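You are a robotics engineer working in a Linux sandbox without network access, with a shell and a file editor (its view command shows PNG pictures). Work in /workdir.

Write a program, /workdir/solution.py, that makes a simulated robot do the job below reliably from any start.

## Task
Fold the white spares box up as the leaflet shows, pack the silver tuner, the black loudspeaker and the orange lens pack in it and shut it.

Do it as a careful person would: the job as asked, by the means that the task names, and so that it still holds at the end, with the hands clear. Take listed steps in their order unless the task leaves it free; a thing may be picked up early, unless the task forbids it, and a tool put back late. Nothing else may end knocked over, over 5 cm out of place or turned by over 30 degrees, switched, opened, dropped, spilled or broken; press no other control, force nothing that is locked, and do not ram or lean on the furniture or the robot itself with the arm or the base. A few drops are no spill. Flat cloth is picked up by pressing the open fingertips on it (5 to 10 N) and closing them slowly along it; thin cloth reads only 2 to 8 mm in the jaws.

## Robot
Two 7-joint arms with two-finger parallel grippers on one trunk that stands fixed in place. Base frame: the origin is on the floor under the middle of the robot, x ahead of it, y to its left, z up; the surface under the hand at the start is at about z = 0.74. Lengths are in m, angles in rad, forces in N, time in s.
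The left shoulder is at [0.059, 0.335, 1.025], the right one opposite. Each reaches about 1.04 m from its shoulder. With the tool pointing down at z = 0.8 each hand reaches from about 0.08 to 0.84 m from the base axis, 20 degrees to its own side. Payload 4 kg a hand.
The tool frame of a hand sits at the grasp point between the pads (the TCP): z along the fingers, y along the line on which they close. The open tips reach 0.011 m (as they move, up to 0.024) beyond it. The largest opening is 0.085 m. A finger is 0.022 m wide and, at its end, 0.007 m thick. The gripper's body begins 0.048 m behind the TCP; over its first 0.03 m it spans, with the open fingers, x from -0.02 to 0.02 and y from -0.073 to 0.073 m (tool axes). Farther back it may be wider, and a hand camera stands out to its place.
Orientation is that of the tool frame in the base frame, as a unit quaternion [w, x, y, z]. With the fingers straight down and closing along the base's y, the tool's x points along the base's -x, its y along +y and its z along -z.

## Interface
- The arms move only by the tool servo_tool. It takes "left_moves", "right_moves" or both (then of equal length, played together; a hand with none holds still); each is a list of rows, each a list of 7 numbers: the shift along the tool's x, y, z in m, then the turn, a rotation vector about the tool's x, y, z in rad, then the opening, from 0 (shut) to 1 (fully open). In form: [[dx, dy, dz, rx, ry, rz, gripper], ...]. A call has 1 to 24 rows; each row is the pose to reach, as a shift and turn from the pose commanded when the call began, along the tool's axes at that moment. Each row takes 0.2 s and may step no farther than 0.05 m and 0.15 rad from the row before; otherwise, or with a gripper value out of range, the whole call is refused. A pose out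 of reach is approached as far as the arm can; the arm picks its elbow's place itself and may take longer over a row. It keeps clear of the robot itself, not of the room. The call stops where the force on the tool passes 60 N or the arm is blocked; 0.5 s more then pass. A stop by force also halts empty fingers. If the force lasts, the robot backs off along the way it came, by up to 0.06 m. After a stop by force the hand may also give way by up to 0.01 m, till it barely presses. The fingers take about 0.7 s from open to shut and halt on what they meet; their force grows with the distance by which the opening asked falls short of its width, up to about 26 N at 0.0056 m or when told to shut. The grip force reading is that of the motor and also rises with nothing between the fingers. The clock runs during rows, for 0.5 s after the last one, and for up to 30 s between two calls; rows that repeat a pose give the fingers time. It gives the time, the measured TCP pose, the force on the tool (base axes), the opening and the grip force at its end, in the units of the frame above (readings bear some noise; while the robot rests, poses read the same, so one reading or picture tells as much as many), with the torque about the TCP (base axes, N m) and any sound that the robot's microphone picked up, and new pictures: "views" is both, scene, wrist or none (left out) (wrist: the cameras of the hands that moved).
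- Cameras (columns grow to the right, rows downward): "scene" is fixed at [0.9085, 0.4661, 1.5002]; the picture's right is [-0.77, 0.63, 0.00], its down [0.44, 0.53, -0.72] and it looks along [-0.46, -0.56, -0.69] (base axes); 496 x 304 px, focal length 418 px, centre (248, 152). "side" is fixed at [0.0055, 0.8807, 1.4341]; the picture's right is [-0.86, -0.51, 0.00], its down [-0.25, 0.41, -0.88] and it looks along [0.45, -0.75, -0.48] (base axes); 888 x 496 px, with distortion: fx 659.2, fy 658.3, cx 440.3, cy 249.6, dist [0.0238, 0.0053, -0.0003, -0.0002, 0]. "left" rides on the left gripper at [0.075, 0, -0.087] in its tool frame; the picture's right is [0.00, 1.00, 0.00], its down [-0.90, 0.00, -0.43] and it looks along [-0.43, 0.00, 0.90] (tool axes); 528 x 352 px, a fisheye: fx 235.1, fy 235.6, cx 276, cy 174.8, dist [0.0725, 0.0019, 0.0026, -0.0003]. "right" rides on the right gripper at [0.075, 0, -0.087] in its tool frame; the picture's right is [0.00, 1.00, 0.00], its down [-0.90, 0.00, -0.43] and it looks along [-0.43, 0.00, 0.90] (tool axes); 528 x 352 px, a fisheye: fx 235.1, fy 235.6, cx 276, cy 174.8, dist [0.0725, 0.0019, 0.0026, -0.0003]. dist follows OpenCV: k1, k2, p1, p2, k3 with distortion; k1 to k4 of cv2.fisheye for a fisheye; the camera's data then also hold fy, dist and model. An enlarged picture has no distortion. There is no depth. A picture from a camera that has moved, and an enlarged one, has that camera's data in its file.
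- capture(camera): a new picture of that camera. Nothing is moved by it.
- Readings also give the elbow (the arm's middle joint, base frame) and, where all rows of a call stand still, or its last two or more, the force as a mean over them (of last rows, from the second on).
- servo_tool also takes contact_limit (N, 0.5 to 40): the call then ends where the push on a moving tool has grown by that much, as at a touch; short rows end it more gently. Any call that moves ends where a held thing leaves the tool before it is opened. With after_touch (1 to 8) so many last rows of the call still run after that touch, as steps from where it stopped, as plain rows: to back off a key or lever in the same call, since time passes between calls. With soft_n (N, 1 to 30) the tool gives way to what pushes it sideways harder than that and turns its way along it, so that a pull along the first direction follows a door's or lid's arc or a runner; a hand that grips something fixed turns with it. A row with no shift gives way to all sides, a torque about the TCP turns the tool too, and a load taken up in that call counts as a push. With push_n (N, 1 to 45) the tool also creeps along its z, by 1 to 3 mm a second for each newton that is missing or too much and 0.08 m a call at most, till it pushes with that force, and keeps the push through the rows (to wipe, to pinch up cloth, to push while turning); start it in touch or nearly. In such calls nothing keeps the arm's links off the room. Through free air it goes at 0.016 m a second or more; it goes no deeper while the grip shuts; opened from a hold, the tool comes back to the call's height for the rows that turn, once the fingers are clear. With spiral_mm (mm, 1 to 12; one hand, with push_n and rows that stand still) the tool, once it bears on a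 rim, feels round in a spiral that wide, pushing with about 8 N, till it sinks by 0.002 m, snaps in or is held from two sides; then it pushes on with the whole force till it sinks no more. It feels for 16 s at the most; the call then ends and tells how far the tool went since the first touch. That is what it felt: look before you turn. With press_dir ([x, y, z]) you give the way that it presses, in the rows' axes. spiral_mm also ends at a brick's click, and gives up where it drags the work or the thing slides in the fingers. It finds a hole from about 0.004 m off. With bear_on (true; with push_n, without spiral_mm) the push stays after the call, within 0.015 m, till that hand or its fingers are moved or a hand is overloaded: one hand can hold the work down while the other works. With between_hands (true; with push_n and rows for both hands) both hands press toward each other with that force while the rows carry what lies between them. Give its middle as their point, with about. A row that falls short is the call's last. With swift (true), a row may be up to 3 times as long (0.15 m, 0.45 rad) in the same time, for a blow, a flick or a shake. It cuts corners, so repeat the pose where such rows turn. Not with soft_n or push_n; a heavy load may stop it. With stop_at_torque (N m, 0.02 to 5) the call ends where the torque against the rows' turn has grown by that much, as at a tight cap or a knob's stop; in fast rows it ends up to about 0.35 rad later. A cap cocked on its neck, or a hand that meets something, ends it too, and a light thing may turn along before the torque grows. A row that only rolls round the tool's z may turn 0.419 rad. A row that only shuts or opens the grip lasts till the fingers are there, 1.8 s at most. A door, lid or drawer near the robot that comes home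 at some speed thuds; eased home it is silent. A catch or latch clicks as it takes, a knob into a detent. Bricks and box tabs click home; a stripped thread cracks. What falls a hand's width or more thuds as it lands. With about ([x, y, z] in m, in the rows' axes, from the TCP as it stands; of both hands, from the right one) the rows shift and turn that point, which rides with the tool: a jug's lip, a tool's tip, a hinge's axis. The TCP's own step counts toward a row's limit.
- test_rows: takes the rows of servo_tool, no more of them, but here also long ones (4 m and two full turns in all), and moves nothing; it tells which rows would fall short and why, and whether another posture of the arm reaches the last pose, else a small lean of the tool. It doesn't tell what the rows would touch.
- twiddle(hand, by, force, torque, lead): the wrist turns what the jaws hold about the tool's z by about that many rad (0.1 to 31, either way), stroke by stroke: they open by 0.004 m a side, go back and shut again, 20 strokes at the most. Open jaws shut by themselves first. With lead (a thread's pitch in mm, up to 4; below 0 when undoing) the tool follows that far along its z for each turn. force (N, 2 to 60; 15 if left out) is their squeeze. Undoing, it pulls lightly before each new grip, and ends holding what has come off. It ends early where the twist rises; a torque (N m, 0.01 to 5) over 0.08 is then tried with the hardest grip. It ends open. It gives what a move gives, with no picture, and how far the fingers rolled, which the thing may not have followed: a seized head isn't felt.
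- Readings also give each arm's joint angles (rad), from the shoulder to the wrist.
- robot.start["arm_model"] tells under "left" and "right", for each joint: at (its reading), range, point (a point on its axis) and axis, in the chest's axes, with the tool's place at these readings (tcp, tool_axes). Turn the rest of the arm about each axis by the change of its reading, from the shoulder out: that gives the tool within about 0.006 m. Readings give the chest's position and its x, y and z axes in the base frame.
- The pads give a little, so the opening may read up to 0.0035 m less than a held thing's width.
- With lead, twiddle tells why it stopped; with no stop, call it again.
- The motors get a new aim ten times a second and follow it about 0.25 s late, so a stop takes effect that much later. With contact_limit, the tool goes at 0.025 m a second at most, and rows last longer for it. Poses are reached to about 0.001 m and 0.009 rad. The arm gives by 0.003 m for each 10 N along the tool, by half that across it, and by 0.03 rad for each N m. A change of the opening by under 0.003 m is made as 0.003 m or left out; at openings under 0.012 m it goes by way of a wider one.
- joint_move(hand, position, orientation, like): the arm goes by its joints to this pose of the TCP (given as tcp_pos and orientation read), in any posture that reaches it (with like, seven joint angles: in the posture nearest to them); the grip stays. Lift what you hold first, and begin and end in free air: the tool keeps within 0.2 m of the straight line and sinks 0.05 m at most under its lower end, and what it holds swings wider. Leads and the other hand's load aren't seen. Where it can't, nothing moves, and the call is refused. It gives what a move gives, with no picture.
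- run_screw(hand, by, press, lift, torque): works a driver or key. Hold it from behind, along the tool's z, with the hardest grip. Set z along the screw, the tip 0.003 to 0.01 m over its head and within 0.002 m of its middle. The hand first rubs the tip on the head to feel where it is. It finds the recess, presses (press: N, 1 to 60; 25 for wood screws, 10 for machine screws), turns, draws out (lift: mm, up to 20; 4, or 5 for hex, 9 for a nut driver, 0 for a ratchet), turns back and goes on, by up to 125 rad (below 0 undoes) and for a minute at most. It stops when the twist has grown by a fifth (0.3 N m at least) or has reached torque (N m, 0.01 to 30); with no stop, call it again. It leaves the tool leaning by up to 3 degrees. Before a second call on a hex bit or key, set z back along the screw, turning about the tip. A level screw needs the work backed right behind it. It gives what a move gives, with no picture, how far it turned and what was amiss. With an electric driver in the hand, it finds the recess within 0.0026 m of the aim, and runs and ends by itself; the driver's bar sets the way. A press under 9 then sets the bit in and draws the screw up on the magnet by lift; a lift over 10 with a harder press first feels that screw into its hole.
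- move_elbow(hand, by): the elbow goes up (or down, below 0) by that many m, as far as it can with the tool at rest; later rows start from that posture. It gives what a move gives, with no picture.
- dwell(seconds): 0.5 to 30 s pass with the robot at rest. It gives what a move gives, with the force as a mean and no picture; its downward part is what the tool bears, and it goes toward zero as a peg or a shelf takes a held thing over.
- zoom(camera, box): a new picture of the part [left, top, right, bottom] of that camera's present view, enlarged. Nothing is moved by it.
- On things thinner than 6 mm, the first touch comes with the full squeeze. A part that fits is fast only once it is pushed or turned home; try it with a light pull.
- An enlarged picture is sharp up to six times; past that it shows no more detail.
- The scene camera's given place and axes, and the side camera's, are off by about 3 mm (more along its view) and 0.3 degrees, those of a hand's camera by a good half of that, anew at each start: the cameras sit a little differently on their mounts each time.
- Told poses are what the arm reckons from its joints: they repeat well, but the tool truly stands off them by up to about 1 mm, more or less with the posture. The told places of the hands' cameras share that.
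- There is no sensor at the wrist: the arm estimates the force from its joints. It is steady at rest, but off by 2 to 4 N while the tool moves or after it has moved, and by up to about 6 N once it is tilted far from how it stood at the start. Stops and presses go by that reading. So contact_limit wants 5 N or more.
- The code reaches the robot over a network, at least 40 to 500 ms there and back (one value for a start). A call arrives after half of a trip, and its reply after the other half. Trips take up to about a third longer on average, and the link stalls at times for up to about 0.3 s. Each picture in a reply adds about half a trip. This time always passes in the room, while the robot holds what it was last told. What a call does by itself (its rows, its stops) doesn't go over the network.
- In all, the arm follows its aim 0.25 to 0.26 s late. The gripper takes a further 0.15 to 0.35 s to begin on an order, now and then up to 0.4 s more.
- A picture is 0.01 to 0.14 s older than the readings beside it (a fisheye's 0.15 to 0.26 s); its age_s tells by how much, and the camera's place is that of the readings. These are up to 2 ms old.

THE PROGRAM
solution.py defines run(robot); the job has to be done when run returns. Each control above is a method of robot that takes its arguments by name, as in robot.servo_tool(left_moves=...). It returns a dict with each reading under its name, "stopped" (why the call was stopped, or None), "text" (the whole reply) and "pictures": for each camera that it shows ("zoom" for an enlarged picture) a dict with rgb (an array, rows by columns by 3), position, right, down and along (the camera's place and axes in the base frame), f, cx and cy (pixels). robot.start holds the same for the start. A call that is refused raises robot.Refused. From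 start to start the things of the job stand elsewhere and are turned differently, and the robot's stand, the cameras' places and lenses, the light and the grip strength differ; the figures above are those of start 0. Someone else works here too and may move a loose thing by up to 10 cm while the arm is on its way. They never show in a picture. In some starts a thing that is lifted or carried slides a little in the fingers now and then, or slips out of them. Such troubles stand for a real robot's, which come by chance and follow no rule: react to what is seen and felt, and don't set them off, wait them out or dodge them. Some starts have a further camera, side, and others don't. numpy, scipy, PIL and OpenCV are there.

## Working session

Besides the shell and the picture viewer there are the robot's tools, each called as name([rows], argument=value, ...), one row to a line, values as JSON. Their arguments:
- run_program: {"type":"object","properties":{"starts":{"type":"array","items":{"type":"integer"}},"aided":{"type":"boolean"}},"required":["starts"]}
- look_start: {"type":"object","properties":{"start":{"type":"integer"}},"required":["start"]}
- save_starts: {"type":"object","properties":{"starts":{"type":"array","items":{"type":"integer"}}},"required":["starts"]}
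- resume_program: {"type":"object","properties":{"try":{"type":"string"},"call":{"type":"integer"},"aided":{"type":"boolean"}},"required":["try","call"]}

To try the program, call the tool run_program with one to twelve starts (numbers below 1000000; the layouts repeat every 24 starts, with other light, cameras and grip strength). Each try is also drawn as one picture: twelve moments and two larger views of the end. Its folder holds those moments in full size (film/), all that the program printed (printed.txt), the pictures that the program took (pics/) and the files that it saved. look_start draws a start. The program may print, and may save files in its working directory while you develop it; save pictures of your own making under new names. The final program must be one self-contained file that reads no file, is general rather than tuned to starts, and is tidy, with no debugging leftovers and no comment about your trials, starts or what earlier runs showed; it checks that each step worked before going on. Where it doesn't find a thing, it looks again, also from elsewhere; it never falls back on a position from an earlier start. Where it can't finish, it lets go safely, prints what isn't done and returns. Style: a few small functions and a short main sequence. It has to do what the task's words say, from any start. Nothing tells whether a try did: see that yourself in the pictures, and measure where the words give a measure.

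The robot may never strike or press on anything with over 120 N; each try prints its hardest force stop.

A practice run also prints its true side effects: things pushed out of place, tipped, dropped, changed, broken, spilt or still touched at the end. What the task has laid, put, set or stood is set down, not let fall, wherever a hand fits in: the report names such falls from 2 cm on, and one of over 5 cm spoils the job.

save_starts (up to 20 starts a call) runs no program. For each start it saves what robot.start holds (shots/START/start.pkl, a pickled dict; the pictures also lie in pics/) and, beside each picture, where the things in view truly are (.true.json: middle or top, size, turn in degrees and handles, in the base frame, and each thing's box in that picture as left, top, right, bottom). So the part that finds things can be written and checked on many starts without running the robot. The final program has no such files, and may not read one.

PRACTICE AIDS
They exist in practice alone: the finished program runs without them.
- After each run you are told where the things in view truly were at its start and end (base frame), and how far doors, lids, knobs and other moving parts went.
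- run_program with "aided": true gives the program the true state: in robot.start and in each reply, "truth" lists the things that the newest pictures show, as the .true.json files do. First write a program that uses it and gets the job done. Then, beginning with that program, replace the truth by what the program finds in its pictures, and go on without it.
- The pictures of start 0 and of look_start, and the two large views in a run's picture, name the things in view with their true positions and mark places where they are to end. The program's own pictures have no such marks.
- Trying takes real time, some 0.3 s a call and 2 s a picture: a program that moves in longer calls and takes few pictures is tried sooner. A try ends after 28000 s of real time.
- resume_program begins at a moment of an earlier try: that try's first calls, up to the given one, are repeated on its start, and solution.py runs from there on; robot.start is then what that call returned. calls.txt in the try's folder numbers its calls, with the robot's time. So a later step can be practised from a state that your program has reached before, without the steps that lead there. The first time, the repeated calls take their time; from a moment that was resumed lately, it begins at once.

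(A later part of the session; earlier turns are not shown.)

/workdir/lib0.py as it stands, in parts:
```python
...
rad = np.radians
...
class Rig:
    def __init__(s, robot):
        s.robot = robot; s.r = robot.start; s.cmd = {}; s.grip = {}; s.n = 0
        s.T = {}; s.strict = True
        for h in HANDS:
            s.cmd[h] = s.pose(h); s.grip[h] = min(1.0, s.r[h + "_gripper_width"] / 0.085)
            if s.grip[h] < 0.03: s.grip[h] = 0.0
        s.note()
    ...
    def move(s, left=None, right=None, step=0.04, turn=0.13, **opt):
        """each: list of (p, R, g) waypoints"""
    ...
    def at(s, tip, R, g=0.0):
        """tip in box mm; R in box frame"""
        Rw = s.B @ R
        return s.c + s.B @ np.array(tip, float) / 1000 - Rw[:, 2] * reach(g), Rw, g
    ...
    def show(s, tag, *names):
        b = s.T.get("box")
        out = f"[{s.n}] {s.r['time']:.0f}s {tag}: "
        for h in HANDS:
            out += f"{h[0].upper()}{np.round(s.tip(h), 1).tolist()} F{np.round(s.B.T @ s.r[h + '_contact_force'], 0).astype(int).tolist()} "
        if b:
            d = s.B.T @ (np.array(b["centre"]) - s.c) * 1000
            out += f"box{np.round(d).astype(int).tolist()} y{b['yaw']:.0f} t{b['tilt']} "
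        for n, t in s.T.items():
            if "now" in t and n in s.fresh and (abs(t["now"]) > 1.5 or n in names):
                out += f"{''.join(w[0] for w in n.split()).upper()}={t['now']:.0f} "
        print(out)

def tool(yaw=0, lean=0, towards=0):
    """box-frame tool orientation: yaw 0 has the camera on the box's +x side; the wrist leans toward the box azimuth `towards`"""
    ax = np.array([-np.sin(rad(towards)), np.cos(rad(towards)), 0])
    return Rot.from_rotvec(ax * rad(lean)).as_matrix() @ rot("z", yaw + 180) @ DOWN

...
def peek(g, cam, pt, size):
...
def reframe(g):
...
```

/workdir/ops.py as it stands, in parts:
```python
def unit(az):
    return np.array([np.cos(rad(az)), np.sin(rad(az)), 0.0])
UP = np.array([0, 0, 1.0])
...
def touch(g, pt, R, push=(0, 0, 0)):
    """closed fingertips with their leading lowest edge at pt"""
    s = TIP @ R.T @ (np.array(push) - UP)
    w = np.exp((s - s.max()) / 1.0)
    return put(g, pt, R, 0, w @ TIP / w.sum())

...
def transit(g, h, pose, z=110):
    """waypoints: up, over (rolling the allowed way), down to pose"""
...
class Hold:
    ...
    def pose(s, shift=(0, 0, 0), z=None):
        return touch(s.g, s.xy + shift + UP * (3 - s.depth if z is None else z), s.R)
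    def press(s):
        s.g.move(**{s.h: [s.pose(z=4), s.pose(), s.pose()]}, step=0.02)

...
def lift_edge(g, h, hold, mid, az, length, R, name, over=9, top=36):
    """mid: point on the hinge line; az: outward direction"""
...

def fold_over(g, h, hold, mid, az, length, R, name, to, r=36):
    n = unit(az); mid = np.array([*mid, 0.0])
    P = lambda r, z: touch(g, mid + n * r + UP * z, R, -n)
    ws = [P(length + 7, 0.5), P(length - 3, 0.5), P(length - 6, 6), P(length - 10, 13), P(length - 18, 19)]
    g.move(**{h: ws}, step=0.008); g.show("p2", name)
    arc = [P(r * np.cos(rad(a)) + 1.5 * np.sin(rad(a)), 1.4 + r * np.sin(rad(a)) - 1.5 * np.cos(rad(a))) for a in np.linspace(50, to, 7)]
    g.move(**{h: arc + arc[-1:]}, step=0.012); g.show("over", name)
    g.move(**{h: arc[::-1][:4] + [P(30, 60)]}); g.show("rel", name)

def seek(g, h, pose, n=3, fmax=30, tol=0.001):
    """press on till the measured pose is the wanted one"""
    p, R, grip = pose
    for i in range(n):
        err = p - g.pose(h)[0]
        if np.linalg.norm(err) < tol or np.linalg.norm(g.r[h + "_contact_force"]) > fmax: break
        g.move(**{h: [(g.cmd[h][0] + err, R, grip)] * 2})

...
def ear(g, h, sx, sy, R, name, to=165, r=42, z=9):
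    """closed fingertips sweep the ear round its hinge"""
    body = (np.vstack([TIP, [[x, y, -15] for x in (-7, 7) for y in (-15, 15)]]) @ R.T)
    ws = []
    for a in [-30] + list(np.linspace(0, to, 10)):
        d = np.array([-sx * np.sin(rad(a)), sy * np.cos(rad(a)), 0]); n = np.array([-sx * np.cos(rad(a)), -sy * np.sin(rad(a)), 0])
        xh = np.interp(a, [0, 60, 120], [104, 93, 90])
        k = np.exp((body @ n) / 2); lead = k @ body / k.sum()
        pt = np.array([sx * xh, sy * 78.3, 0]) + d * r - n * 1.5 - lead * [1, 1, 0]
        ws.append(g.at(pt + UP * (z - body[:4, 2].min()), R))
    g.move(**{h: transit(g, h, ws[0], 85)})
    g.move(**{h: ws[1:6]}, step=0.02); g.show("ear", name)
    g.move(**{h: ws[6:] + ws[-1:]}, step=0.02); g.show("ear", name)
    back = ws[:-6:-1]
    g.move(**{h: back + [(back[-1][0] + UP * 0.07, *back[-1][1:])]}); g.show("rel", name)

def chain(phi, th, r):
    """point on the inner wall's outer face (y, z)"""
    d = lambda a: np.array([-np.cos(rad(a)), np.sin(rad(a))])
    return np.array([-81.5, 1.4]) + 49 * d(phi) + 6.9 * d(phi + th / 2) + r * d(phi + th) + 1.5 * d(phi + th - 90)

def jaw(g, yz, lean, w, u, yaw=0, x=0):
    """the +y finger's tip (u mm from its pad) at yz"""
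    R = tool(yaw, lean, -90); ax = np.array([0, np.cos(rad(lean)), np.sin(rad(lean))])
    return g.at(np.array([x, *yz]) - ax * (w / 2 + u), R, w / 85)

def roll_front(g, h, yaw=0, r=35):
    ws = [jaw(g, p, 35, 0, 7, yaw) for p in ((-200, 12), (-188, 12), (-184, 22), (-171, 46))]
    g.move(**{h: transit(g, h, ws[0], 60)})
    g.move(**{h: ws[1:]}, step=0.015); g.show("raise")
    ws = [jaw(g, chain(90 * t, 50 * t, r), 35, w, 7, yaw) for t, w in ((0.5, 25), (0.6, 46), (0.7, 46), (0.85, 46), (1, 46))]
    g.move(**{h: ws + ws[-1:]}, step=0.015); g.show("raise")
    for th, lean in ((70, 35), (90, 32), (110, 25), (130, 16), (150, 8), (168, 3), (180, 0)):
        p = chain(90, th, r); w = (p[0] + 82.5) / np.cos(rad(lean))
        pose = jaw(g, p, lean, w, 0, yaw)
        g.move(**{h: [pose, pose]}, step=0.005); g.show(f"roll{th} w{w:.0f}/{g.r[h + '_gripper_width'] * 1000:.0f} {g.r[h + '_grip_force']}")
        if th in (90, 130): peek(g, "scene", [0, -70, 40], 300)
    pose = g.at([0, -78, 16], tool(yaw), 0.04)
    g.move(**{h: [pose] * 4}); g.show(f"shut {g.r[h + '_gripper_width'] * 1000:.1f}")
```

run_program(starts=[0], aided=true)

```text
start 0: the program ran to its end; ended at 97 s after 44 calls; force stops 0; side effects: none; picture: runs/021_start0/film.png
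truly, at the start (base frame, m): white spares box middle [0.559, -0.215, 0.741], turned -179.0 degrees; silver tuner middle [0.513, 0.183, 0.748], turned 106.0 degrees; white spares box inside top [0.559, -0.217, 0.743], turned -179.0 degrees; black loudspeaker middle [0.691, 0.078, 0.749], turned -34.0 degrees; orange lens pack middle [0.531, 0.071, 0.75], turned 28.0 degrees; white spares box right back ear middle [0.45, -0.323, 0.741], turned to 0.0 degrees (shut 90.0, open 0.0); white spares box right side middle [0.448, -0.217, 0.741], turned to 0.0 degrees (shut 90.0, open 0.0); white spares box back wall middle [0.561, -0.321, 0.741], turned to -0.0 degrees (shut 90.0, open 0.0); white spares box right lid wing middle [0.462, -0.428, 0.741], turned to 0.0 degrees (shut 90.0, open 0.0); black panel frame middle [0.516, 0.365, 0.744], turned -90.0 degrees; white spares box lid middle [0.563, -0.422, 0.741], turned to 0.0 degrees (shut 90.0, open 0.0); white spares box right front ear middle [0.446, -0.11, 0.741], turned to -0.0 degrees (shut 90.0, open 0.0); white spares box front wall middle [0.557, -0.109, 0.741], turned to -0.0 degrees (shut 90.0, open 0.0); white spares box left back ear middle [0.672, -0.319, 0.741], turned to 0.0 degrees (shut 90.0, open 0.0); white spares box left side middle [0.67, -0.213, 0.741], turned to 0.0 degrees (shut 90.0, open 0.0); small diffuser middle [0.696, 0.355, 0.761], turned -90.0 degrees
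truly, at the end (base frame, m): white spares box middle [0.568, -0.219, 0.741], turned -179.0 degrees; silver tuner middle [0.513, 0.183, 0.748], turned 106.0 degrees; white spares box inside top [0.568, -0.221, 0.743], turned -179.0 degrees; black loudspeaker middle [0.691, 0.078, 0.749], turned -34.0 degrees; orange lens pack middle [0.531, 0.071, 0.75], turned 28.0 degrees; white spares box left front ear middle [0.637, -0.136, 0.776], turned to 83.9 degrees (shut 90.0, open 0.0); white spares box left back ear middle [0.642, -0.298, 0.775], turned to 85.5 degrees (shut 90.0, open 0.0); white spares box back wall middle [0.571, -0.326, 0.742], turned to 0.2 degrees (shut 90.0, open 0.0); white spares box right back ear middle [0.499, -0.301, 0.775], turned to 85.3 degrees (shut 90.0, open 0.0); white spares box left side middle [0.665, -0.217, 0.764], turned to 65.0 degrees (shut 90.0, open 0.0); white spares box right side middle [0.472, -0.221, 0.764], turned to 66.1 degrees (shut 90.0, open 0.0); white spares box front wall middle [0.566, -0.113, 0.742], turned to 0.1 degrees (shut 90.0, open 0.0); white spares box wall top middle [0.565, -0.085, 0.742], turned to -0.0 degrees (shut 90.0, open 0.0); white spares box inner wall middle [0.565, -0.058, 0.742], turned to -0.0 degrees (shut 90.0, open 0.0); white spares box right front ear middle [0.497, -0.14, 0.776], turned to 85.1 degrees (shut 90.0, open 0.0); white spares box lid middle [0.573, -0.427, 0.742], turned to -0.2 degrees (shut 90.0, open 0.0)
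truly, parts that move: white spares box right back ear turns from 90 (shut) to 0 (open) degrees: 0 at the start, -3.6 to 164.8 on the way, 85.3 at the end; white spares box right side turns from 90 (shut) to 0 (open) degrees: 0 at the start, 0 to 136.7 on the way, 66.1 at the end; white spares box back wall turns from 90 (shut) to 0 (open) degrees: -0 at the start, -0 to 0.3 on the way, 0.2 at the end; white spares box right lid wing turns from 90 (shut) to 0 (open) degrees: 0 at the start, 0 to 0 on the way, 0 at the end; white spares box lid turns from 90 (shut) to 0 (open) degrees: 0 at the start, -0.2 to 0 on the way, -0.2 at the end; white spares box right front ear turns from 90 (shut) to 0 (open) degrees: -0 at the start, -3.7 to 163.5 on the way, 85.1 at the end; white spares box front wall turns from 90 (shut) to 0 (open) degrees: -0 at the start, -0 to 0.1 on the way, 0.1 at the end; white spares box left back ear turns from 90 (shut) to 0 (open) degrees: 0 at the start, -3.3 to 165.9 on the way, 85.5 at the end
 0] box[-1, 2, 1] y-179 t0 RS=70 LS=2 
[15] 32s up: L[10.9, -13.8, 9.4] F[11, -9, 25] R[-138.0, -2.9, 29.1] F[-15, 0, 2] box[-1, 2, 1] y-179 t0 RS=70 LS=36 
[16] 33s rel: L[10.2, -13.3, 9.5] F[3, -5, 22] R[-154.6, -5.2, 20.5] F[-1, 1, 0] box[-2, 3, 1] y-179 t0 RS=70 LS=14 
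[17] 36s p2: L[12.0, -16.2, 9.2] F[3, -4, 21] R[-134.2, -5.6, 23.0] F[-9, -2, 1] box[0, 0, 1] y-179 t0 RS=70 LS=42 
[18] 38s over: L[12.0, -16.1, 9.2] F[3, -4, 21] R[-71.4, -5.7, 27.4] F[-4, -1, 8] box[0, 0, 1] y-179 t0 RS=70 LBE=-3 LS=136 LFE=-3 
[19] 40s rel: L[11.9, -16.1, 9.2] F[3, -4, 21] R[-127.1, -6.0, 60.9] F[-1, -1, 1] box[0, 0, 1] y-179 t0 RS=70 LS=70 
[21] 44s ear: L[11.6, -16.4, 9.2] F[3, -4, 21] R[-59.0, 104.6, 10.8] F[-1, 1, 0] box[0, 0, 1] y-179 t0 RS=70 LBE=69 LS=83 
[22] 45s ear: L[11.6, -16.4, 9.2] F[2, -4, 21] R[-67.9, 44.0, 9.8] F[1, -1, 0] box[0, 0, 1] y-179 t0 RS=70 LBE=166 LS=67 
[23] 47s rel: L[11.5, -16.3, 9.2] F[2, -3, 21] R[-49.2, 91.2, 80.0] F[-1, 0, -1] box[0, 0, 1] y-179 t0 RS=70 LBE=86 LS=62 
[26] 57s ear: L[12.1, -16.4, 9.2] F[2, -3, 21] R[58.5, 104.2, 9.8] F[-2, 0, -1] box[0, 0, 1] y-179 t0 RBE=70 RS=81 LBE=86 LS=62 
[27] 59s ear: L[12.1, -16.3, 9.2] F[2, -3, 21] R[67.6, 44.3, 10.7] F[-2, 0, 0] box[0, 0, 1] y-179 t0 RBE=165 RS=66 LBE=86 LS=62 
[28] 62s rel: L[12.1, -16.3, 9.2] F[2, -2, 20] R[48.3, 91.3, 79.7] F[-2, 1, -2] box[0, 0, 1] y-179 t0 RBE=85 RS=62 LBE=86 LS=62 
[34] 80s hold: L[0.7, -170.0, 101.2] F[-1, 1, -1] R[-0.5, 23.7, 4.5] F[8, 3, 34] box[0, 0, 1] y-179 t0 RBE=85 RS=62 LBE=86 LS=62 
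[36] 84s ear: L[58.1, -105.0, 9.8] F[0, 0, -1] R[-0.3, 23.7, 4.5] F[6, 2, 34] box[-1, 0, 1] y-179 t0 RBE=85 RS=84 RFE=68 LBE=86 LS=62 
[37] 86s ear: L[67.0, -44.3, 10.9] F[-1, 1, 0] R[-0.3, 23.8, 4.5] F[6, 2, 34] box[-1, 0, 1] y-179 t0 RBE=85 RS=66 RFE=164 LBE=86 LS=62 
[38] 88s rel: L[48.3, -91.8, 80.2] F[0, 0, 0] R[-0.4, 23.7, 4.5] F[5, 2, 33] box[-1, 0, 1] y-179 t0 RBE=85 RS=66 RFE=85 LBE=86 LS=62 
[40] 93s ear: L[-59.9, -102.1, 11.9] F[-2, 0, -1] R[0.1, 23.9, 4.5] F[5, 2, 33] box[0, 0, 1] y-179 t0 RBE=85 RS=66 RFE=85 LBE=86 LS=82 LFE=69 
[41] 94s ear: L[-66.8, -42.8, 12.4] F[1, 0, 0] R[-0.0, 23.9, 4.5] F[5, 2, 33] box[0, 0, 1] y-179 t0 RBE=85 RS=66 RFE=85 LBE=86 LS=65 LFE=163 
[42] 96s rel: L[-49.7, -88.9, 82.5] F[-1, 1, 0] R[-0.3, 23.7, 4.6] F[5, 2, 33] box[0, 0, 1] y-179 t0 RBE=85 RS=66 RFE=85 LBE=86 LS=65 LFE=84 
[43] 97s end: L[-50.3, -89.3, 81.8] F[-1, 1, 0] R[-0.3, 24.4, 23.5] F[-3, 0, -1] box[0, 0, 1] y-179 t0 RBE=85 RS=66 RFE=85 LBE=86 LS=65 LFE=84
```

```bash
cd /workdir
cat > e.py <<'E'
def run(robot):
    g = Rig(robot); reframe(g)
    H = Hold(g, "right", (0, 40), 90, -270, lean=15)
    R = tool(90, 0, 0)
    g.move(right=[H.pose(z=20)], left=transit(g, "left", touch(g, [0, -196, 20], R, (0, 1, 0)))); H.press(); reframe(g)
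    lift_edge(g, "left", H, (0, -81.5), -90, 104.5, R, "front wall", over=7, top=35); reframe(g)
    roll_front(g, "left")
    peek(g, "scene", [0, -70, 20], 300)
    p, R, _ = g.cmd["left"] + (0,)
    g.move(left=[(p, R, 0.4)] * 3 + [(p + UP * 0.08, R, 0.4)]); g.show("open")
    g.move(right=[H.pose(z=10), H.pose(z=20)]); g.show("end")
    peek(g, "scene", [0, -70, 20], 300)
E
cat lib0.py ops.py e.py > solution.py
```

```text
(no output)
```

resume_program(try="021_start0", call=43, aided=true)

```text
start 0: the program ran to its end; ended at 134 s after 24 calls; force stops 0; side effects: none; picture: runs/022_start0/film.png
truly, at the start (base frame, m): white spares box middle [0.559, -0.215, 0.741], turned -179.0 degrees; silver tuner middle [0.513, 0.183, 0.748], turned 106.0 degrees; white spares box inside top [0.559, -0.217, 0.743], turned -179.0 degrees; black loudspeaker middle [0.691, 0.078, 0.749], turned -34.0 degrees; orange lens pack middle [0.531, 0.071, 0.75], turned 28.0 degrees; white spares box right back ear middle [0.45, -0.323, 0.741], turned to 0.0 degrees (shut 90.0, open 0.0); white spares box right side middle [0.448, -0.217, 0.741], turned to 0.0 degrees (shut 90.0, open 0.0); white spares box back wall middle [0.561, -0.321, 0.741], turned to -0.0 degrees (shut 90.0, open 0.0); white spares box right lid wing middle [0.462, -0.428, 0.741], turned to 0.0 degrees (shut 90.0, open 0.0); black panel frame middle [0.516, 0.365, 0.744], turned -90.0 degrees; white spares box lid middle [0.563, -0.422, 0.741], turned to 0.0 degrees (shut 90.0, open 0.0); white spares box right front ear middle [0.446, -0.11, 0.741], turned to -0.0 degrees (shut 90.0, open 0.0); white spares box front wall middle [0.557, -0.109, 0.741], turned to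 -0.0 degrees (shut 90.0, open 0.0); white spares box left back ear middle [0.672, -0.319, 0.741], turned to 0.0 degrees (shut 90.0, open 0.0); white spares box left side middle [0.67, -0.213, 0.741], turned to 0.0 degrees (shut 90.0, open 0.0); small diffuser middle [0.696, 0.355, 0.761], turned -90.0 degrees
truly, at the end (base frame, m): white spares box middle [0.571, -0.219, 0.741], turned -178.0 degrees; silver tuner middle [0.513, 0.183, 0.748], turned 106.0 degrees; white spares box inside top [0.571, -0.221, 0.743], turned -178.0 degrees; black loudspeaker middle [0.691, 0.078, 0.749], turned -34.0 degrees; orange lens pack middle [0.531, 0.071, 0.75], turned 28.0 degrees; white spares box back wall middle [0.574, -0.325, 0.742], turned to 0.2 degrees (shut 90.0, open 0.0); white spares box right back ear middle [0.502, -0.302, 0.775], turned to 85.2 degrees (shut 90.0, open 0.0); white spares box left back ear middle [0.645, -0.297, 0.775], turned to 85.5 degrees (shut 90.0, open 0.0); white spares box right side middle [0.474, -0.222, 0.764], turned to 66.1 degrees (shut 90.0, open 0.0); white spares box left side middle [0.668, -0.216, 0.764], turned to 65.0 degrees (shut 90.0, open 0.0); white spares box left front ear middle [0.639, -0.136, 0.776], turned to 83.9 degrees (shut 90.0, open 0.0); white spares box right front ear middle [0.499, -0.14, 0.776], turned to 85.0 degrees (shut 90.0, open 0.0); white spares box front wall middle [0.568, -0.113, 0.743], turned to 3.5 degrees (shut 90.0, open 0.0); white spares box wall top middle [0.567, -0.085, 0.745], turned to -1.1 degrees (shut 90.0, open 0.0); white spares box inner wall middle [0.566, -0.058, 0.745], turned to -0.7 degrees (shut 90.0, open 0.0); white spares box lid middle [0.577, -0.426, 0.742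], turned to -0.2 degrees (shut 90.0, open 0.0)
truly, parts that move: white spares box right back ear turns from 90 (shut) to 0 (open) degrees: 0 at the start, -3.6 to 164.8 on the way, 85.2 at the end; white spares box right side turns from 90 (shut) to 0 (open) degrees: 0 at the start, 0 to 136.7 on the way, 66.1 at the end; white spares box back wall turns from 90 (shut) to 0 (open) degrees: -0 at the start, -0 to 0.3 on the way, 0.2 at the end; white spares box right lid wing turns from 90 (shut) to 0 (open) degrees: 0 at the start, 0 to 0 on the way, 0 at the end; white spares box lid turns from 90 (shut) to 0 (open) degrees: 0 at the start, -0.3 to 0 on the way, -0.2 at the end; white spares box right front ear turns from 90 (shut) to 0 (open) degrees: -0 at the start, -3.7 to 163.5 on the way, 85 at the end; white spares box front wall turns from 90 (shut) to 0 (open) degrees: -0 at the start, -0 to 21.3 on the way, 3.5 at the end; white spares box left back ear turns from 90 (shut) to 0 (open) degrees: 0 at the start, -3.3 to 165.9 on the way, 85.5 at the end
[3] 105s low: L[0.6, -203.7, -0.8] F[-1, 1, 2] R[-0.4, 29.0, 4.2] F[9, 0, 36] box[0, 0, 1] y-179 t0 LFE=84 LBE=86 RBE=85 LS=65 RS=66 FW=0 RFE=85 
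[4] 107s in: L[-0.0, -194.5, -0.7] F[2, -7, 7] R[-0.8, 28.7, 4.4] F[11, 6, 38] box[0, 0, 1] y-179 t0 LFE=84 LBE=86 RBE=85 LS=65 RS=66 FW=0 RFE=85 
[5] 110s up: L[-0.1, -176.8, 54.8] F[1, -4, 0] R[-1.4, 28.8, 4.1] F[10, 6, 37] box[-1, 0, 1] y-179 t0 LFE=84 LBE=86 RBE=85 LS=65 RS=66 FW=21 WT=13 IW=11 RFE=85 
[6] 111s rel: L[1.4, -205.7, 51.5] F[1, 1, -1] R[-1.6, 28.7, 4.2] F[8, 1, 36] box[-1, 0, 1] y-179 t0 LFE=84 LBE=86 RBE=85 LS=65 RS=66 FW=3 RFE=85 
[8] 117s raise: L[1.3, -177.0, 41.7] F[0, 0, -2] R[-0.8, 28.9, 4.6] F[7, -1, 35] box[-1, 0, 1] y-178 t0 LFE=84 LBE=86 RBE=85 LS=65 RS=66 FW=3 RFE=85 
[9] 119s raise: L[0.6, -77.6, 63.5] F[-1, 0, 0] R[-0.9, 28.8, 4.6] F[7, -1, 35] box[-1, 0, 1] y-178 t0 LFE=84 LBE=86 RBE=85 LS=65 RS=66 FW=3 RFE=85 
[10] 121s roll70 w46/46 0.0: L[0.5, -63.8, 56.7] F[-1, 1, -1] R[-1.0, 28.9, 4.6] F[7, -1, 36] box[-1, 0, 1] y-178 t0 LFE=84 LBE=86 RBE=85 LS=65 RS=66 FW=3 RFE=85 
[11] 122s roll90 w48/49 0.0: L[0.3, -62.5, 43.9] F[-1, 1, -2] R[-1.1, 28.9, 4.6] F[7, -1, 35] box[-1, 0, 1] y-178 t0 LFE=84 LBE=86 RBE=85 LS=65 RS=66 FW=3 RFE=85 
[13] 124s roll110 w44/44 0.1: L[0.6, -62.7, 34.6] F[0, 1, -1] R[-1.1, 28.9, 4.6] F[7, -1, 36] box[-1, 0, 1] y-178 t0 LFE=84 LBE=86 RBE=85 LS=65 RS=66 FW=3 RFE=85 
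[14] 125s roll130 w36/36 0.1: L[1.0, -65.0, 27.6] F[-1, 1, -1] R[-1.2, 28.9, 4.6] F[7, -1, 36] box[-1, 0, 1] y-178 t0 LFE=84 LBE=86 RBE=85 LS=65 RS=66 FW=3 RFE=85 
[16] 126s roll150 w27/26 0.0: L[0.4, -69.2, 20.4] F[-1, 0, -1] R[-0.9, 28.8, 4.4] F[7, -1, 36] box[-1, 0, 1] y-178 t0 LFE=84 LBE=86 RBE=85 LS=65 RS=66 FW=3 RFE=85 
[17] 128s roll168 w17/16 0.1: L[0.5, -74.5, 17.4] F[0, 1, 0] R[-1.0, 28.8, 4.4] F[7, -1, 36] box[-1, 0, 1] y-178 t0 LFE=84 LBE=86 RBE=85 LS=65 RS=66 FW=3 RFE=85 
[18] 129s roll180 w9/9 0.1: L[0.6, -77.6, 16.1] F[0, 1, 0] R[-1.0, 28.8, 4.4] F[7, -1, 36] box[-1, 0, 1] y-178 t0 LFE=84 LBE=86 RBE=85 LS=65 RS=66 FW=3 RFE=85 
[19] 131s shut 3.1: L[0.5, -78.4, 16.6] F[0, -1, -1] R[-1.1, 28.8, 4.4] F[7, -1, 36] box[-1, 0, 1] y-178 t0 LFE=84 LBE=86 RBE=85 LS=65 RS=66 FW=3 RFE=85 
[21] 133s open: L[0.8, -77.6, 97.8] F[-1, 1, 0] R[-1.2, 28.8, 4.4] F[7, -1, 35] box[-1, 0, 1] y-178 t0 LFE=84 LBE=86 RBE=85 LS=65 RS=66 FW=3 RFE=85 
[22] 134s end: L[-0.1, -77.5, 97.2] F[0, 1, 0] R[-0.8, 29.1, 22.8] F[-1, 0, -2] box[-1, 0, 1] y-178 t0 LFE=84 LBE=86 RBE=85 LS=65 RS=66 FW=4 RFE=85
```

```bash
cd /workdir; cat > tools/pr.sh <<'E'
#!/bin/bash
# pr.sh [n-lines from the top]  prints the newest run's log, shortened
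d=$(ls -d /workdir/runs/* | tail -1); head -${1:-100} $d/printed.txt | sed 's/, /,/g' | cut -c1-${2:-210}
E
chmod +x tools/pr.sh; tools/pr.sh 12
```

```text
[3] 105s low: L[0.6,-203.7,-0.8] F[-1,1,2] R[-0.4,29.0,4.2] F[9,0,36] box[0,0,1] y-179 t0 LFE=84 LBE=86 RBE=85 LS=65 RS=66 FW=0 RFE=85 
[4] 107s in: L[-0.0,-194.5,-0.7] F[2,-7,7] R[-0.8,28.7,4.4] F[11,6,38] box[0,0,1] y-179 t0 LFE=84 LBE=86 RBE=85 LS=65 RS=66 FW=0 RFE=85 
[5] 110s up: L[-0.1,-176.8,54.8] F[1,-4,0] R[-1.4,28.8,4.1] F[10,6,37] box[-1,0,1] y-179 t0 LFE=84 LBE=86 RBE=85 LS=65 RS=66 FW=21 WT=13 IW=11 RFE=85 
[6] 111s rel: L[1.4,-205.7,51.5] F[1,1,-1] R[-1.6,28.7,4.2] F[8,1,36] box[-1,0,1] y-179 t0 LFE=84 LBE=86 RBE=85 LS=65 RS=66 FW=3 RFE=85 
[8] 117s raise: L[1.3,-177.0,41.7] F[0,0,-2] R[-0.8,28.9,4.6] F[7,-1,35] box[-1,0,1] y-178 t0 LFE=84 LBE=86 RBE=85 LS=65 RS=66 FW=3 RFE=85 
[9] 119s raise: L[0.6,-77.6,63.5] F[-1,0,0] R[-0.9,28.8,4.6] F[7,-1,35] box[-1,0,1] y-178 t0 LFE=84 LBE=86 RBE=85 LS=65 RS=66 FW=3 RFE=85 
[10] 121s roll70 w46/46 0.0: L[0.5,-63.8,56.7] F[-1,1,-1] R[-1.0,28.9,4.6] F[7,-1,36] box[-1,0,1] y-178 t0 LFE=84 LBE=86 RBE=85 LS=65 RS=66 FW=3 RFE=85 
[11] 122s roll90 w48/49 0.0: L[0.3,-62.5,43.9] F[-1,1,-2] R[-1.1,28.9,4.6] F[7,-1,35] box[-1,0,1] y-178 t0 LFE=84 LBE=86 RBE=85 LS=65 RS=66 FW=3 RFE=85 
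[13] 124s roll110 w44/44 0.1: L[0.6,-62.7,34.6] F[0,1,-1] R[-1.1,28.9,4.6] F[7,-1,36] box[-1,0,1] y-178 t0 LFE=84 LBE=86 RBE=85 LS=65 RS=66 FW=3 RFE=85 
[14] 125s roll130 w36/36 0.1: L[1.0,-65.0,27.6] F[-1,1,-1] R[-1.2,28.9,4.6] F[7,-1,36] box[-1,0,1] y-178 t0 LFE=84 LBE=86 RBE=85 LS=65 RS=66 FW=3 RFE=85 
[16] 126s roll150 w27/26 0.0: L[0.4,-69.2,20.4] F[-1,0,-1] R[-0.9,28.8,4.4] F[7,-1,36] box[-1,0,1] y-178 t0 LFE=84 LBE=86 RBE=85 LS=65 RS=66 FW=3 RFE=85 
[17] 128s roll168 w17/16 0.1: L[0.5,-74.5,17.4] F[0,1,0] R[-1.0,28.8,4.4] F[7,-1,36] box[-1,0,1] y-178 t0 LFE=84 LBE=86 RBE=85 LS=65 RS=66 FW=3 RFE=85 
```

```bash
cd /workdir; python3 - <<'E'
s=open('ops.py').read()
a=s.index("def roll_front"); b=s.index("    for th, lean in ((70")
s=s[:a]+'''def roll_front(g, h, yaw=0, r=35):
    J = lambda p, lean=0, w=0: jaw(g, p, lean, w, 7, yaw)
    g.move(**{h: transit(g, h, J((-194, 15)), 60)})
    g.move(**{h: [J((-194, 6)), J((-193, -2)), J((-179, -3)), J((-179, -3))]}, step=0.008); g.show("in")
    g.move(**{h: [J((-178, 15)), J((-174.5, 30)), J((-169, 44)), J((-161, 56), 4)]}, step=0.006); g.show("up")
    g.move(**{h: [J((-148, 64), 14), J((-133, 73), 26)]}, step=0.01); g.show("raise")
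    ws = [J(chain(90 * t, 70 * t, r - 2), 35, w) for t, w in ((0.55, 25), (0.65, 46), (0.75, 46), (0.85, 46))]
    g.move(**{h: ws + ws[-1:]}, step=0.015); g.show("raise")
'''+s[b:]
open('ops.py','w').write(s)
s=open('lib0.py').read()
s=s.replace('''(abs(t["now"]) > 1.5 or n in names):''','''(abs(t["now"] - s.said.get(n, 0)) > 1.5 or n in names):
                s.said[n] = t["now"]''').replace("s.T = {};","s.T = {}; s.said = {};")
open('lib0.py','w').write(s)
s=open('e.py').read()
s=s.replace(''', left=transit(g, "left", touch(g, [0, -196, 20], R, (0, 1, 0)))''','').replace('''    lift_edge(g, "left", H, (0, -81.5), -90, 104.5, R, "front wall", over=7, top=35); reframe(g)\n''','')
open('e.py','w').write(s)
E
cat lib0.py ops.py e.py > solution.py
```

```text
(no output)
```

resume_program(try="021_start0", call=43, aided=true)

```text
start 0: the program ran to its end; ended at 125 s after 22 calls; force stops 0; side effects: none; picture: runs/023_start0/film.png
truly, at the start (base frame, m): white spares box middle [0.559, -0.215, 0.741], turned -179.0 degrees; silver tuner middle [0.513, 0.183, 0.748], turned 106.0 degrees; white spares box inside top [0.559, -0.217, 0.743], turned -179.0 degrees; black loudspeaker middle [0.691, 0.078, 0.749], turned -34.0 degrees; orange lens pack middle [0.531, 0.071, 0.75], turned 28.0 degrees; white spares box right back ear middle [0.45, -0.323, 0.741], turned to 0.0 degrees (shut 90.0, open 0.0); white spares box right side middle [0.448, -0.217, 0.741], turned to 0.0 degrees (shut 90.0, open 0.0); white spares box back wall middle [0.561, -0.321, 0.741], turned to -0.0 degrees (shut 90.0, open 0.0); white spares box right lid wing middle [0.462, -0.428, 0.741], turned to 0.0 degrees (shut 90.0, open 0.0); black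 panel frame middle [0.516, 0.365, 0.744], turned -90.0 degrees; white spares box lid middle [0.563, -0.422, 0.741], turned to 0.0 degrees (shut 90.0, open 0.0); white spares box right front ear middle [0.446, -0.11, 0.741], turned to -0.0 degrees (shut 90.0, open 0.0); white spares box front wall middle [0.557, -0.109, 0.741], turned to -0.0 degrees (shut 90.0, open 0.0); white spares box left back ear middle [0.672, -0.319, 0.741], turned to 0.0 degrees (shut 90.0, open 0.0); white spares box left side middle [0.67, -0.213, 0.741], turned to 0.0 degrees (shut 90.0, open 0.0); small diffuser middle [0.696, 0.355, 0.761], turned -90.0 degrees
truly, at the end (base frame, m): white spares box middle [0.57, -0.219, 0.741], turned -178.0 degrees; silver tuner middle [0.513, 0.183, 0.748], turned 106.0 degrees; white spares box inside top [0.57, -0.221, 0.743], turned -178.0 degrees; black loudspeaker middle [0.691, 0.078, 0.749], turned -34.0 degrees; orange lens pack middle [0.531, 0.071, 0.75], turned 28.0 degrees; white spares box back wall middle [0.573, -0.326, 0.742], turned to 0.1 degrees (shut 90.0, open 0.0); white spares box right back ear middle [0.501, -0.302, 0.775], turned to 85.2 degrees (shut 90.0, open 0.0); white spares box left back ear middle [0.644, -0.298, 0.775], turned to 85.5 degrees (shut 90.0, open 0.0); white spares box right side middle [0.474, -0.222, 0.764], turned to 66.1 degrees (shut 90.0, open 0.0); white spares box left side middle [0.667, -0.217, 0.764], turned to 65.0 degrees (shut 90.0, open 0.0); white spares box right front ear middle [0.498, -0.14, 0.776], turned to 85.0 degrees (shut 90.0, open 0.0); white spares box left front ear middle [0.639, -0.136, 0.776], turned to 83.9 degrees (shut 90.0, open 0.0); white spares box front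 wall middle [0.567, -0.113, 0.742], turned to 0.0 degrees (shut 90.0, open 0.0); white spares box wall top middle [0.567, -0.085, 0.742], turned to 0.4 degrees (shut 90.0, open 0.0); white spares box inner wall middle [0.566, -0.058, 0.742], turned to 0.5 degrees (shut 90.0, open 0.0); white spares box lid middle [0.576, -0.426, 0.742], turned to -0.1 degrees (shut 90.0, open 0.0)
truly, parts that move: white spares box right back ear turns from 90 (shut) to 0 (open) degrees: 0 at the start, 0 to 85.3 on the way, 85.2 at the end; white spares box right side turns from 90 (shut) to 0 (open) degrees: 0 at the start, 0 to 66.1 on the way, 66.1 at the end; white spares box back wall turns from 90 (shut) to 0 (open) degrees: -0 at the start, -0 to 0.3 on the way, 0.1 at the end; white spares box right lid wing turns from 90 (shut) to 0 (open) degrees: 0 at the start, 0 to 0 on the way, 0 at the end; white spares box lid turns from 90 (shut) to 0 (open) degrees: 0 at the start, -0.3 to 0 on the way, -0.1 at the end; white spares box right front ear turns from 90 (shut) to 0 (open) degrees: -0 at the start, -0 to 85.1 on the way, 85 at the end; white spares box front wall turns from 90 (shut) to 0 (open) degrees: -0 at the start, -0 to 0.1 on the way, 0 at the end; white spares box left back ear turns from 90 (shut) to 0 (open) degrees: 0 at the start, 0 to 85.5 on the way, 85.5 at the end
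[4] 103s in: L[0.3, -188.9, -0.6] F[2, -6, 4] R[-0.2, 28.5, 4.7] F[9, 0, 36] box[-1, 0, 1] y-179 t0 LFE=84 LBE=86 RBE=85 LS=65 RS=66 RFE=85 
[5] 107s up: L[0.2, -167.7, 56.6] F[0, 1, -2] R[-0.6, 28.6, 4.7] F[8, 1, 35] box[-1, 0, 1] y-179 t0 
[6] 108s raise: L[0.3, -139.5, 71.0] F[0, 1, -2] R[-0.7, 28.5, 4.7] F[8, 1, 35] box[-1, 0, 1] y-179 t0 
[7] 110s raise: L[0.3, -92.5, 62.9] F[-1, 1, -2] R[-1.0, 28.6, 4.4] F[8, 0, 35] box[-1, 0, 1] y-179 t0 
[8] 112s roll70 w46/46 0.0: L[-0.3, -63.8, 56.9] F[-1, 0, -2] R[-1.1, 28.6, 4.4] F[8, 1, 35] box[-1, 0, 1] y-179 t0 
[9] 114s roll90 w48/49 0.0: L[0.2, -62.0, 45.3] F[0, 0, -1] R[-1.2, 28.6, 4.4] F[8, 0, 35] box[-2, 0, 1] y-179 t0 
[11] 115s roll110 w44/45 0.1: L[0.4, -61.9, 35.2] F[-1, 1, -2] R[-1.2, 28.6, 4.4] F[7, 0, 35] box[-2, 0, 1] y-179 t0 
[12] 116s roll130 w36/37 0.1: L[0.4, -64.2, 27.9] F[-1, 0, 0] R[-1.4, 28.6, 4.4] F[8, 1, 35] box[-2, 0, 1] y-179 t0 
[14] 117s roll150 w27/27 0.0: L[0.4, -69.1, 21.8] F[0, 1, -1] R[-1.5, 28.6, 4.4] F[7, 0, 35] box[-2, 0, 1] y-179 t0 
[15] 118s roll168 w17/17 0.1: L[-0.0, -73.4, 17.6] F[0, 0, -1] R[-1.5, 28.6, 4.4] F[7, 1, 35] box[-2, 0, 1] y-179 t0 
[16] 119s roll180 w9/10 0.1: L[0.1, -76.9, 16.0] F[1, 1, 0] R[-1.6, 28.6, 4.4] F[7, 1, 35] box[-2, 0, 1] y-179 t0 
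[17] 121s shut 3.1: L[0.2, -77.5, 16.8] F[1, 1, 0] R[-1.6, 28.6, 4.4] F[7, 0, 35] box[-2, 0, 1] y-179 t0 
[19] 124s open: L[0.9, -78.1, 98.0] F[1, 0, 0] R[-1.5, 28.6, 4.4] F[7, 0, 34] box[-2, 0, 1] y-179 t0 
[20] 124s end: L[0.3, -77.7, 97.3] F[1, 0, 0] R[0.1, 29.5, 22.5] F[-3, -1, 0] box[-1, 0, 1] y-178 t0
```

```bash
cd /workdir; python3 - <<'E'
s=open('ops.py').read()
a=s.index("def roll_front"); b=s.index("    for th, lean in ((70")
s=s[:a]+'''def roll_front(g, h, yaw=0, r=35):
    R = tool(90)
    P = lambda p: touch(g, [0, *p], R, (0, 1, 0))
    g.move(**{h: transit(g, h, P((-194, 15)), 60)})
    g.move(**{h: [P((-194, 6)), P((-193, -2)), P((-179, -3)), P((-179, -3))]}, step=0.008); g.show("in")
    g.move(**{h: [P((-178, 15)), P((-174.5, 30)), P((-169, 44)), P((-161, 56))]}, step=0.006); g.show("up")
    ws = [P((-148, 64)), P((-133, 73))] + [P(chain(90 * t, 70 * t, r - 2)) for t in (0.55, 0.7, 0.85, 1)]
    g.move(**{h: ws + ws[-1:]}, step=0.015); g.show("raise")
    g.move(**{h: ws[::-1] + [P((-170, 70))]}); g.show("rel")
    J = lambda p, lean=35, w=46: jaw(g, p, lean, w, 5, yaw)
    g.move(**{h: [J((-165, 62))]})
    ws = [J(chain(90 * t, 70 * t, r - 2)) for t in (0.45, 0.55, 0.65, 0.75, 0.85)]
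    g.move(**{h: ws + ws[-1:]}, step=0.015); g.show("raise")
'''+s[b:]
open('ops.py','w').write(s)
E
cat lib0.py ops.py e.py > solution.py
```

```text
(no output)
```

resume_program(try="021_start0", call=43, aided=true)

```text
start 0: the program ran to its end; ended at 140 s after 24 calls; force stops 0; side effects: none; picture: runs/024_start0/film.png
truly, at the start (base frame, m): white spares box middle [0.559, -0.215, 0.741], turned -179.0 degrees; silver tuner middle [0.513, 0.183, 0.748], turned 106.0 degrees; white spares box inside top [0.559, -0.217, 0.743], turned -179.0 degrees; black loudspeaker middle [0.691, 0.078, 0.749], turned -34.0 degrees; orange lens pack middle [0.531, 0.071, 0.75], turned 28.0 degrees; white spares box right back ear middle [0.45, -0.323, 0.741], turned to 0.0 degrees (shut 90.0, open 0.0); white spares box right side middle [0.448, -0.217, 0.741], turned to 0.0 degrees (shut 90.0, open 0.0); white spares box back wall middle [0.561, -0.321, 0.741], turned to -0.0 degrees (shut 90.0, open 0.0); white spares box right lid wing middle [0.462, -0.428, 0.741], turned to 0.0 degrees (shut 90.0, open 0.0); black panel frame middle [0.516, 0.365, 0.744], turned -90.0 degrees; white spares box lid middle [0.563, -0.422, 0.741], turned to 0.0 degrees (shut 90.0, open 0.0); white spares box right front ear middle [0.446, -0.11, 0.741], turned to -0.0 degrees (shut 90.0, open 0.0); white spares box front wall middle [0.557, -0.109, 0.741], turned to -0.0 degrees (shut 90.0, open 0.0); white spares box left back ear middle [0.672, -0.319, 0.741], turned to 0.0 degrees (shut 90.0, open 0.0); white spares box left side middle [0.67, -0.213, 0.741], turned to 0.0 degrees (shut 90.0, open 0.0); small diffuser middle [0.696, 0.355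, 0.761], turned -90.0 degrees
truly, at the end (base frame, m): white spares box middle [0.573, -0.225, 0.741], turned -179.0 degrees; silver tuner middle [0.513, 0.183, 0.748], turned 106.0 degrees; white spares box inside top [0.573, -0.227, 0.743], turned -179.0 degrees; black loudspeaker middle [0.691, 0.078, 0.749], turned -34.0 degrees; orange lens pack middle [0.531, 0.071, 0.75], turned 28.0 degrees; white spares box inner wall middle [0.57, -0.126, 0.811], turned to 4.9 degrees (shut 90.0, open 0.0); white spares box wall top middle [0.57, -0.116, 0.785], turned to 50.1 degrees (shut 90.0, open 0.0); white spares box right back ear middle [0.506, -0.307, 0.774], turned to 85.1 degrees (shut 90.0, open 0.0); white spares box back wall middle [0.575, -0.331, 0.742], turned to 0.0 degrees (shut 90.0, open 0.0); white spares box left back ear middle [0.643, -0.304, 0.774], turned to 85.4 degrees (shut 90.0, open 0.0); white spares box front wall middle [0.57, -0.129, 0.762], turned to 55.2 degrees (shut 90.0, open 0.0); white spares box right side middle [0.478, -0.228, 0.765], turned to 70.3 degrees (shut 90.0, open 0.0); white spares box left side middle [0.667, -0.223, 0.765], turned to 70.6 degrees (shut 90.0, open 0.0); white spares box right front ear middle [0.503, -0.146, 0.774], turned to 85.1 degrees (shut 90.0, open 0.0); white spares box left front ear middle [0.638, -0.142, 0.774], turned to 84.0 degrees (shut 90.0, open 0.0); white spares box lid middle [0.578, -0.432, 0.742], turned to -0.0 degrees (shut 90.0, open 0.0)
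truly, parts that move: white spares box right back ear turns from 90 (shut) to 0 (open) degrees: 0 at the start, 0 to 85.3 on the way, 85.1 at the end; white spares box right side turns from 90 (shut) to 0 (open) degrees: 0 at the start, 0 to 91.6 on the way, 70.3 at the end; white spares box back wall turns from 90 (shut) to 0 (open) degrees: -0 at the start, -0 to 0.3 on the way, 0 at the end; white spares box right lid wing turns from 90 (shut) to 0 (open) degrees: 0 at the start, 0 to 0 on the way, 0 at the end; white spares box lid turns from 90 (shut) to 0 (open) degrees: 0 at the start, -0.3 to 0 on the way, -0 at the end; white spares box right front ear turns from 90 (shut) to 0 (open) degrees: -0 at the start, -0 to 133.7 on the way, 85.1 at the end; white spares box front wall turns from 90 (shut) to 0 (open) degrees: -0 at the start, -0 to 98.3 on the way, 55.2 at the end; white spares box left back ear turns from 90 (shut) to 0 (open) degrees: 0 at the start, 0 to 85.5 on the way, 85.4 at the end
[4] 106s in: L[0.3, -194.0, -0.5] F[2, -6, 4] R[-0.5, 28.5, 4.4] F[8, 0, 35] box[-1, 0, 1] y-179 t0 LFE=84 LBE=86 RBE=85 LS=65 RS=66 RFE=85 
[5] 109s up: L[-0.0, -175.8, 55.8] F[2, -4, 0] R[-1.0, 29.0, 4.2] F[8, 1, 35] box[-1, 0, 1] y-179 t0 FW=22 WT=12 IW=11 
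[6] 112s raise: L[-0.0, -56.6, 73.7] F[0, 0, 4] R[-1.2, 29.1, 4.2] F[7, 1, 35] box[-2, 0, 1] y-179 t0 LFE=104 FW=76 WT=66 RFE=103 
[7] 114s rel: L[1.1, -181.2, 70.3] F[0, 1, 0] R[-1.3, 29.0, 4.2] F[7, 1, 35] box[-2, 0, 1] y-179 t0 LFE=84 FW=36 WT=32 IW=1 RFE=85 
[9] 121s raise: L[0.7, -91.0, 64.5] F[-1, 0, 0] R[-1.5, 28.9, 4.4] F[7, 1, 35] box[-2, 0, 1] y-179 t0 LFE=86 FW=76 WT=49 IW=5 
[10] 123s roll70 w46/46 0.1: L[1.0, -64.0, 56.7] F[-1, -2, -1] R[-1.6, 28.9, 4.4] F[7, 1, 35] box[-2, 0, 1] y-179 t0 LFE=117 LS=70 RS=71 FW=97 WT=47 RFE=117 
[11] 124s roll90 w48/49 1.7: L[0.9, -60.5, 49.4] F[1, -3, 5] R[-1.6, 28.9, 4.4] F[7, 1, 35] box[-2, 0, 1] y-179 t0 LFE=126 LS=74 RS=73 WT=55 IW=8 RFE=127 
[13] 126s roll110 w44/46 5.7: L[0.9, -58.7, 50.1] F[4, -4, 17] R[-1.7, 28.9, 4.4] F[6, 1, 34] box[-2, 0, 1] y-179 t0 LFE=129 FW=98 IW=12 RFE=130 
[14] 127s roll130 w36/39 7.2: L[0.6, -57.1, 52.7] F[7, -3, 28] R[-1.7, 28.9, 4.4] F[6, 1, 34] box[-2, 0, 1] y-179 t0 LFE=130 LS=76 RS=75 IW=15 RFE=132 
[16] 129s roll150 w27/29 11.6: L[0.1, -56.0, 54.5] F[4, 5, 36] R[-1.9, 28.9, 4.4] F[6, 1, 34] box[-2, 0, 1] y-179 t0 LFE=133 WT=58 RFE=134 
   > stops so far: 1
   > stopped in row 2 (left hand): the arm was blocked
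[17] 130s roll168 w17/14 0.0: L[-0.5, -53.2, 57.2] F[0, -1, 2] R[-2.9, 29.0, 5.1] F[2, 0, 4] box[-3, 0, 1] y-179 t0 LFE=130 FW=96 WT=62 IW=12 RFE=131 
   > stops so far: 2
   > stopped in row 11 (left hand): the arm was blocked
[18] 134s roll180 w9/7 0.0: L[-0.9, -61.5, 52.5] F[0, 0, 6] R[-3.4, 28.8, 5.1] F[0, 0, 4] box[-3, 0, 1] y-179 t0 LFE=123 LS=87 RS=86 FW=86 WT=86 IW=7 RFE=125 
   > stops so far: 2
[19] 135s shut 0.0: L[-1.5, -68.0, 49.9] F[7, 3, 43] R[-2.9, 28.7, 5.2] F[-1, 0, 2] box[-3, 0, 1] y-179 t0 LFE=125 LS=92 RS=92 FW=88 WT=96 IW=-2 RFE=128 
   > stops so far: 2
[21] 139s open: L[0.5, -79.3, 91.9] F[0, 1, -2] R[-3.5, 28.7, 5.1] F[-1, 1, 3] box[-4, 6, 1] y-179 t0 LFE=84 LS=71 RS=70 FW=55 WT=50 IW=5 RFE=86 
   > stops so far: 2
[22] 140s end: L[-0.6, -79.1, 93.9] F[1, 0, -1] R[0.0, 30.1, 22.4] F[-1, 0, -2] box[-4, 6, 1] y-179 t0
```

```bash
cd /workdir
python3 - <<'E'
s=open('ops.py').read()
a=s.index("def fold_over"); b=s.index("def seek")
s=s[:a]+'''def fold_over(g, h, hold, mid, az, length, R, name, to, r=39):
    n = unit(az); mid = np.array([*mid, 0.0])
    P = lambda r, z: touch(g, mid + n * r + UP * z, R, -n)
    ws = [P(length + 7, 0.5), P(length - 3, 0.5), P(length - 6, 6), P(length - 10, 13), P(length - 18, 19)]
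    g.move(**{h: ws}, step=0.008); g.show("p2", name)
    arc = [P(r * np.cos(rad(a)) + 1.5 * np.sin(rad(a)), 1.4 + r * np.sin(rad(a)) - 1.5 * np.cos(rad(a))) for a in np.linspace(50, to, 7)]
    g.move(**{h: arc + arc[-1:]}, step=0.012); g.show("over", name)
    for i in range(7):
        if np.linalg.norm(arc[-1][0] - g.pose(h)[0]) < 0.0012: break
        seek(g, h, arc[-1], 1, 35); g.show("seek", name)
    g.move(**{h: arc[::-1][:6] + [P(40, 60)]}); g.show("rel", name)

'''+s[b:]
s=s.replace("for a in [-30] + list","for a in [-55, -30] + list").replace("xh = np.interp(a, [0, 60, 120], [104, 93, 90])","xh = 90").replace("ws[1:6]","ws[1:7]").replace("ws[6:] +","ws[7:] +")
open('ops.py','w').write(s)
E
cat > e.py <<'E'
def run(robot):
    g = Rig(robot); reframe(g)
    H = Hold(g, "right", (-25, 15), 110, -70); R = tool(0, 8, -90)
    g.move(right=transit(g, "right", H.pose(z=20)), left=transit(g, "left", touch(g, [146, 0, 20], R, (-1, 0, 0))))
    H.press(); reframe(g)
    lift_edge(g, "left", H, (86.5, 0), 0, 49.2, R, "right side"); reframe(g)
    fold_over(g, "left", H, (86.5, 0), 0, 49.2, R, "right side", 152)
    H2 = Hold(g, "left", (15, -25), -80, 100); R = tool(180, 8, 90); reframe(g)
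    g.move(right=[H.pose(z=10), H.pose(z=90)])
    g.move(left=transit(g, "left", H2.pose(z=20)), right=transit(g, "right", touch(g, [-146, 0, 20], R, (1, 0, 0))))
    H2.press(); g.show("hold"); reframe(g)
    lift_edge(g, "right", H2, (-86.5, 0), 180, 49.2, R, "left side"); reframe(g)
    fold_over(g, "right", H2, (-86.5, 0), 180, 49.2, R, "left side", 152); reframe(g)
    ear(g, "right", -1, 1, tool(-180, 8, 90), "left back ear"); reframe(g)
    ear(g, "right", 1, 1, tool(0, 8, 90), "right back ear"); reframe(g)
    g.move(left=[H2.pose(z=10), H2.pose(z=90)]); reframe(g)
    H = Hold(g, "right", (0, 35), 90, -270, lean=15)
    g.move(left=transit(g, "left", g.at([0, -170, 100], tool(0, 15, -90))))
    g.move(right=transit(g, "right", H.pose(z=20))); H.press(); g.show("hold"); reframe(g)
    ear(g, "left", 1, -1, tool(0, 8, -90), "right front ear"); reframe(g)
    ear(g, "left", -1, -1, tool(0, 15, -90), "left front ear"); reframe(g)
    g.move(right=[H.pose(z=10), H.pose(z=20)]); g.show("end")
E
cat lib0.py ops.py e.py > solution.py
```

```text
(no output)
```

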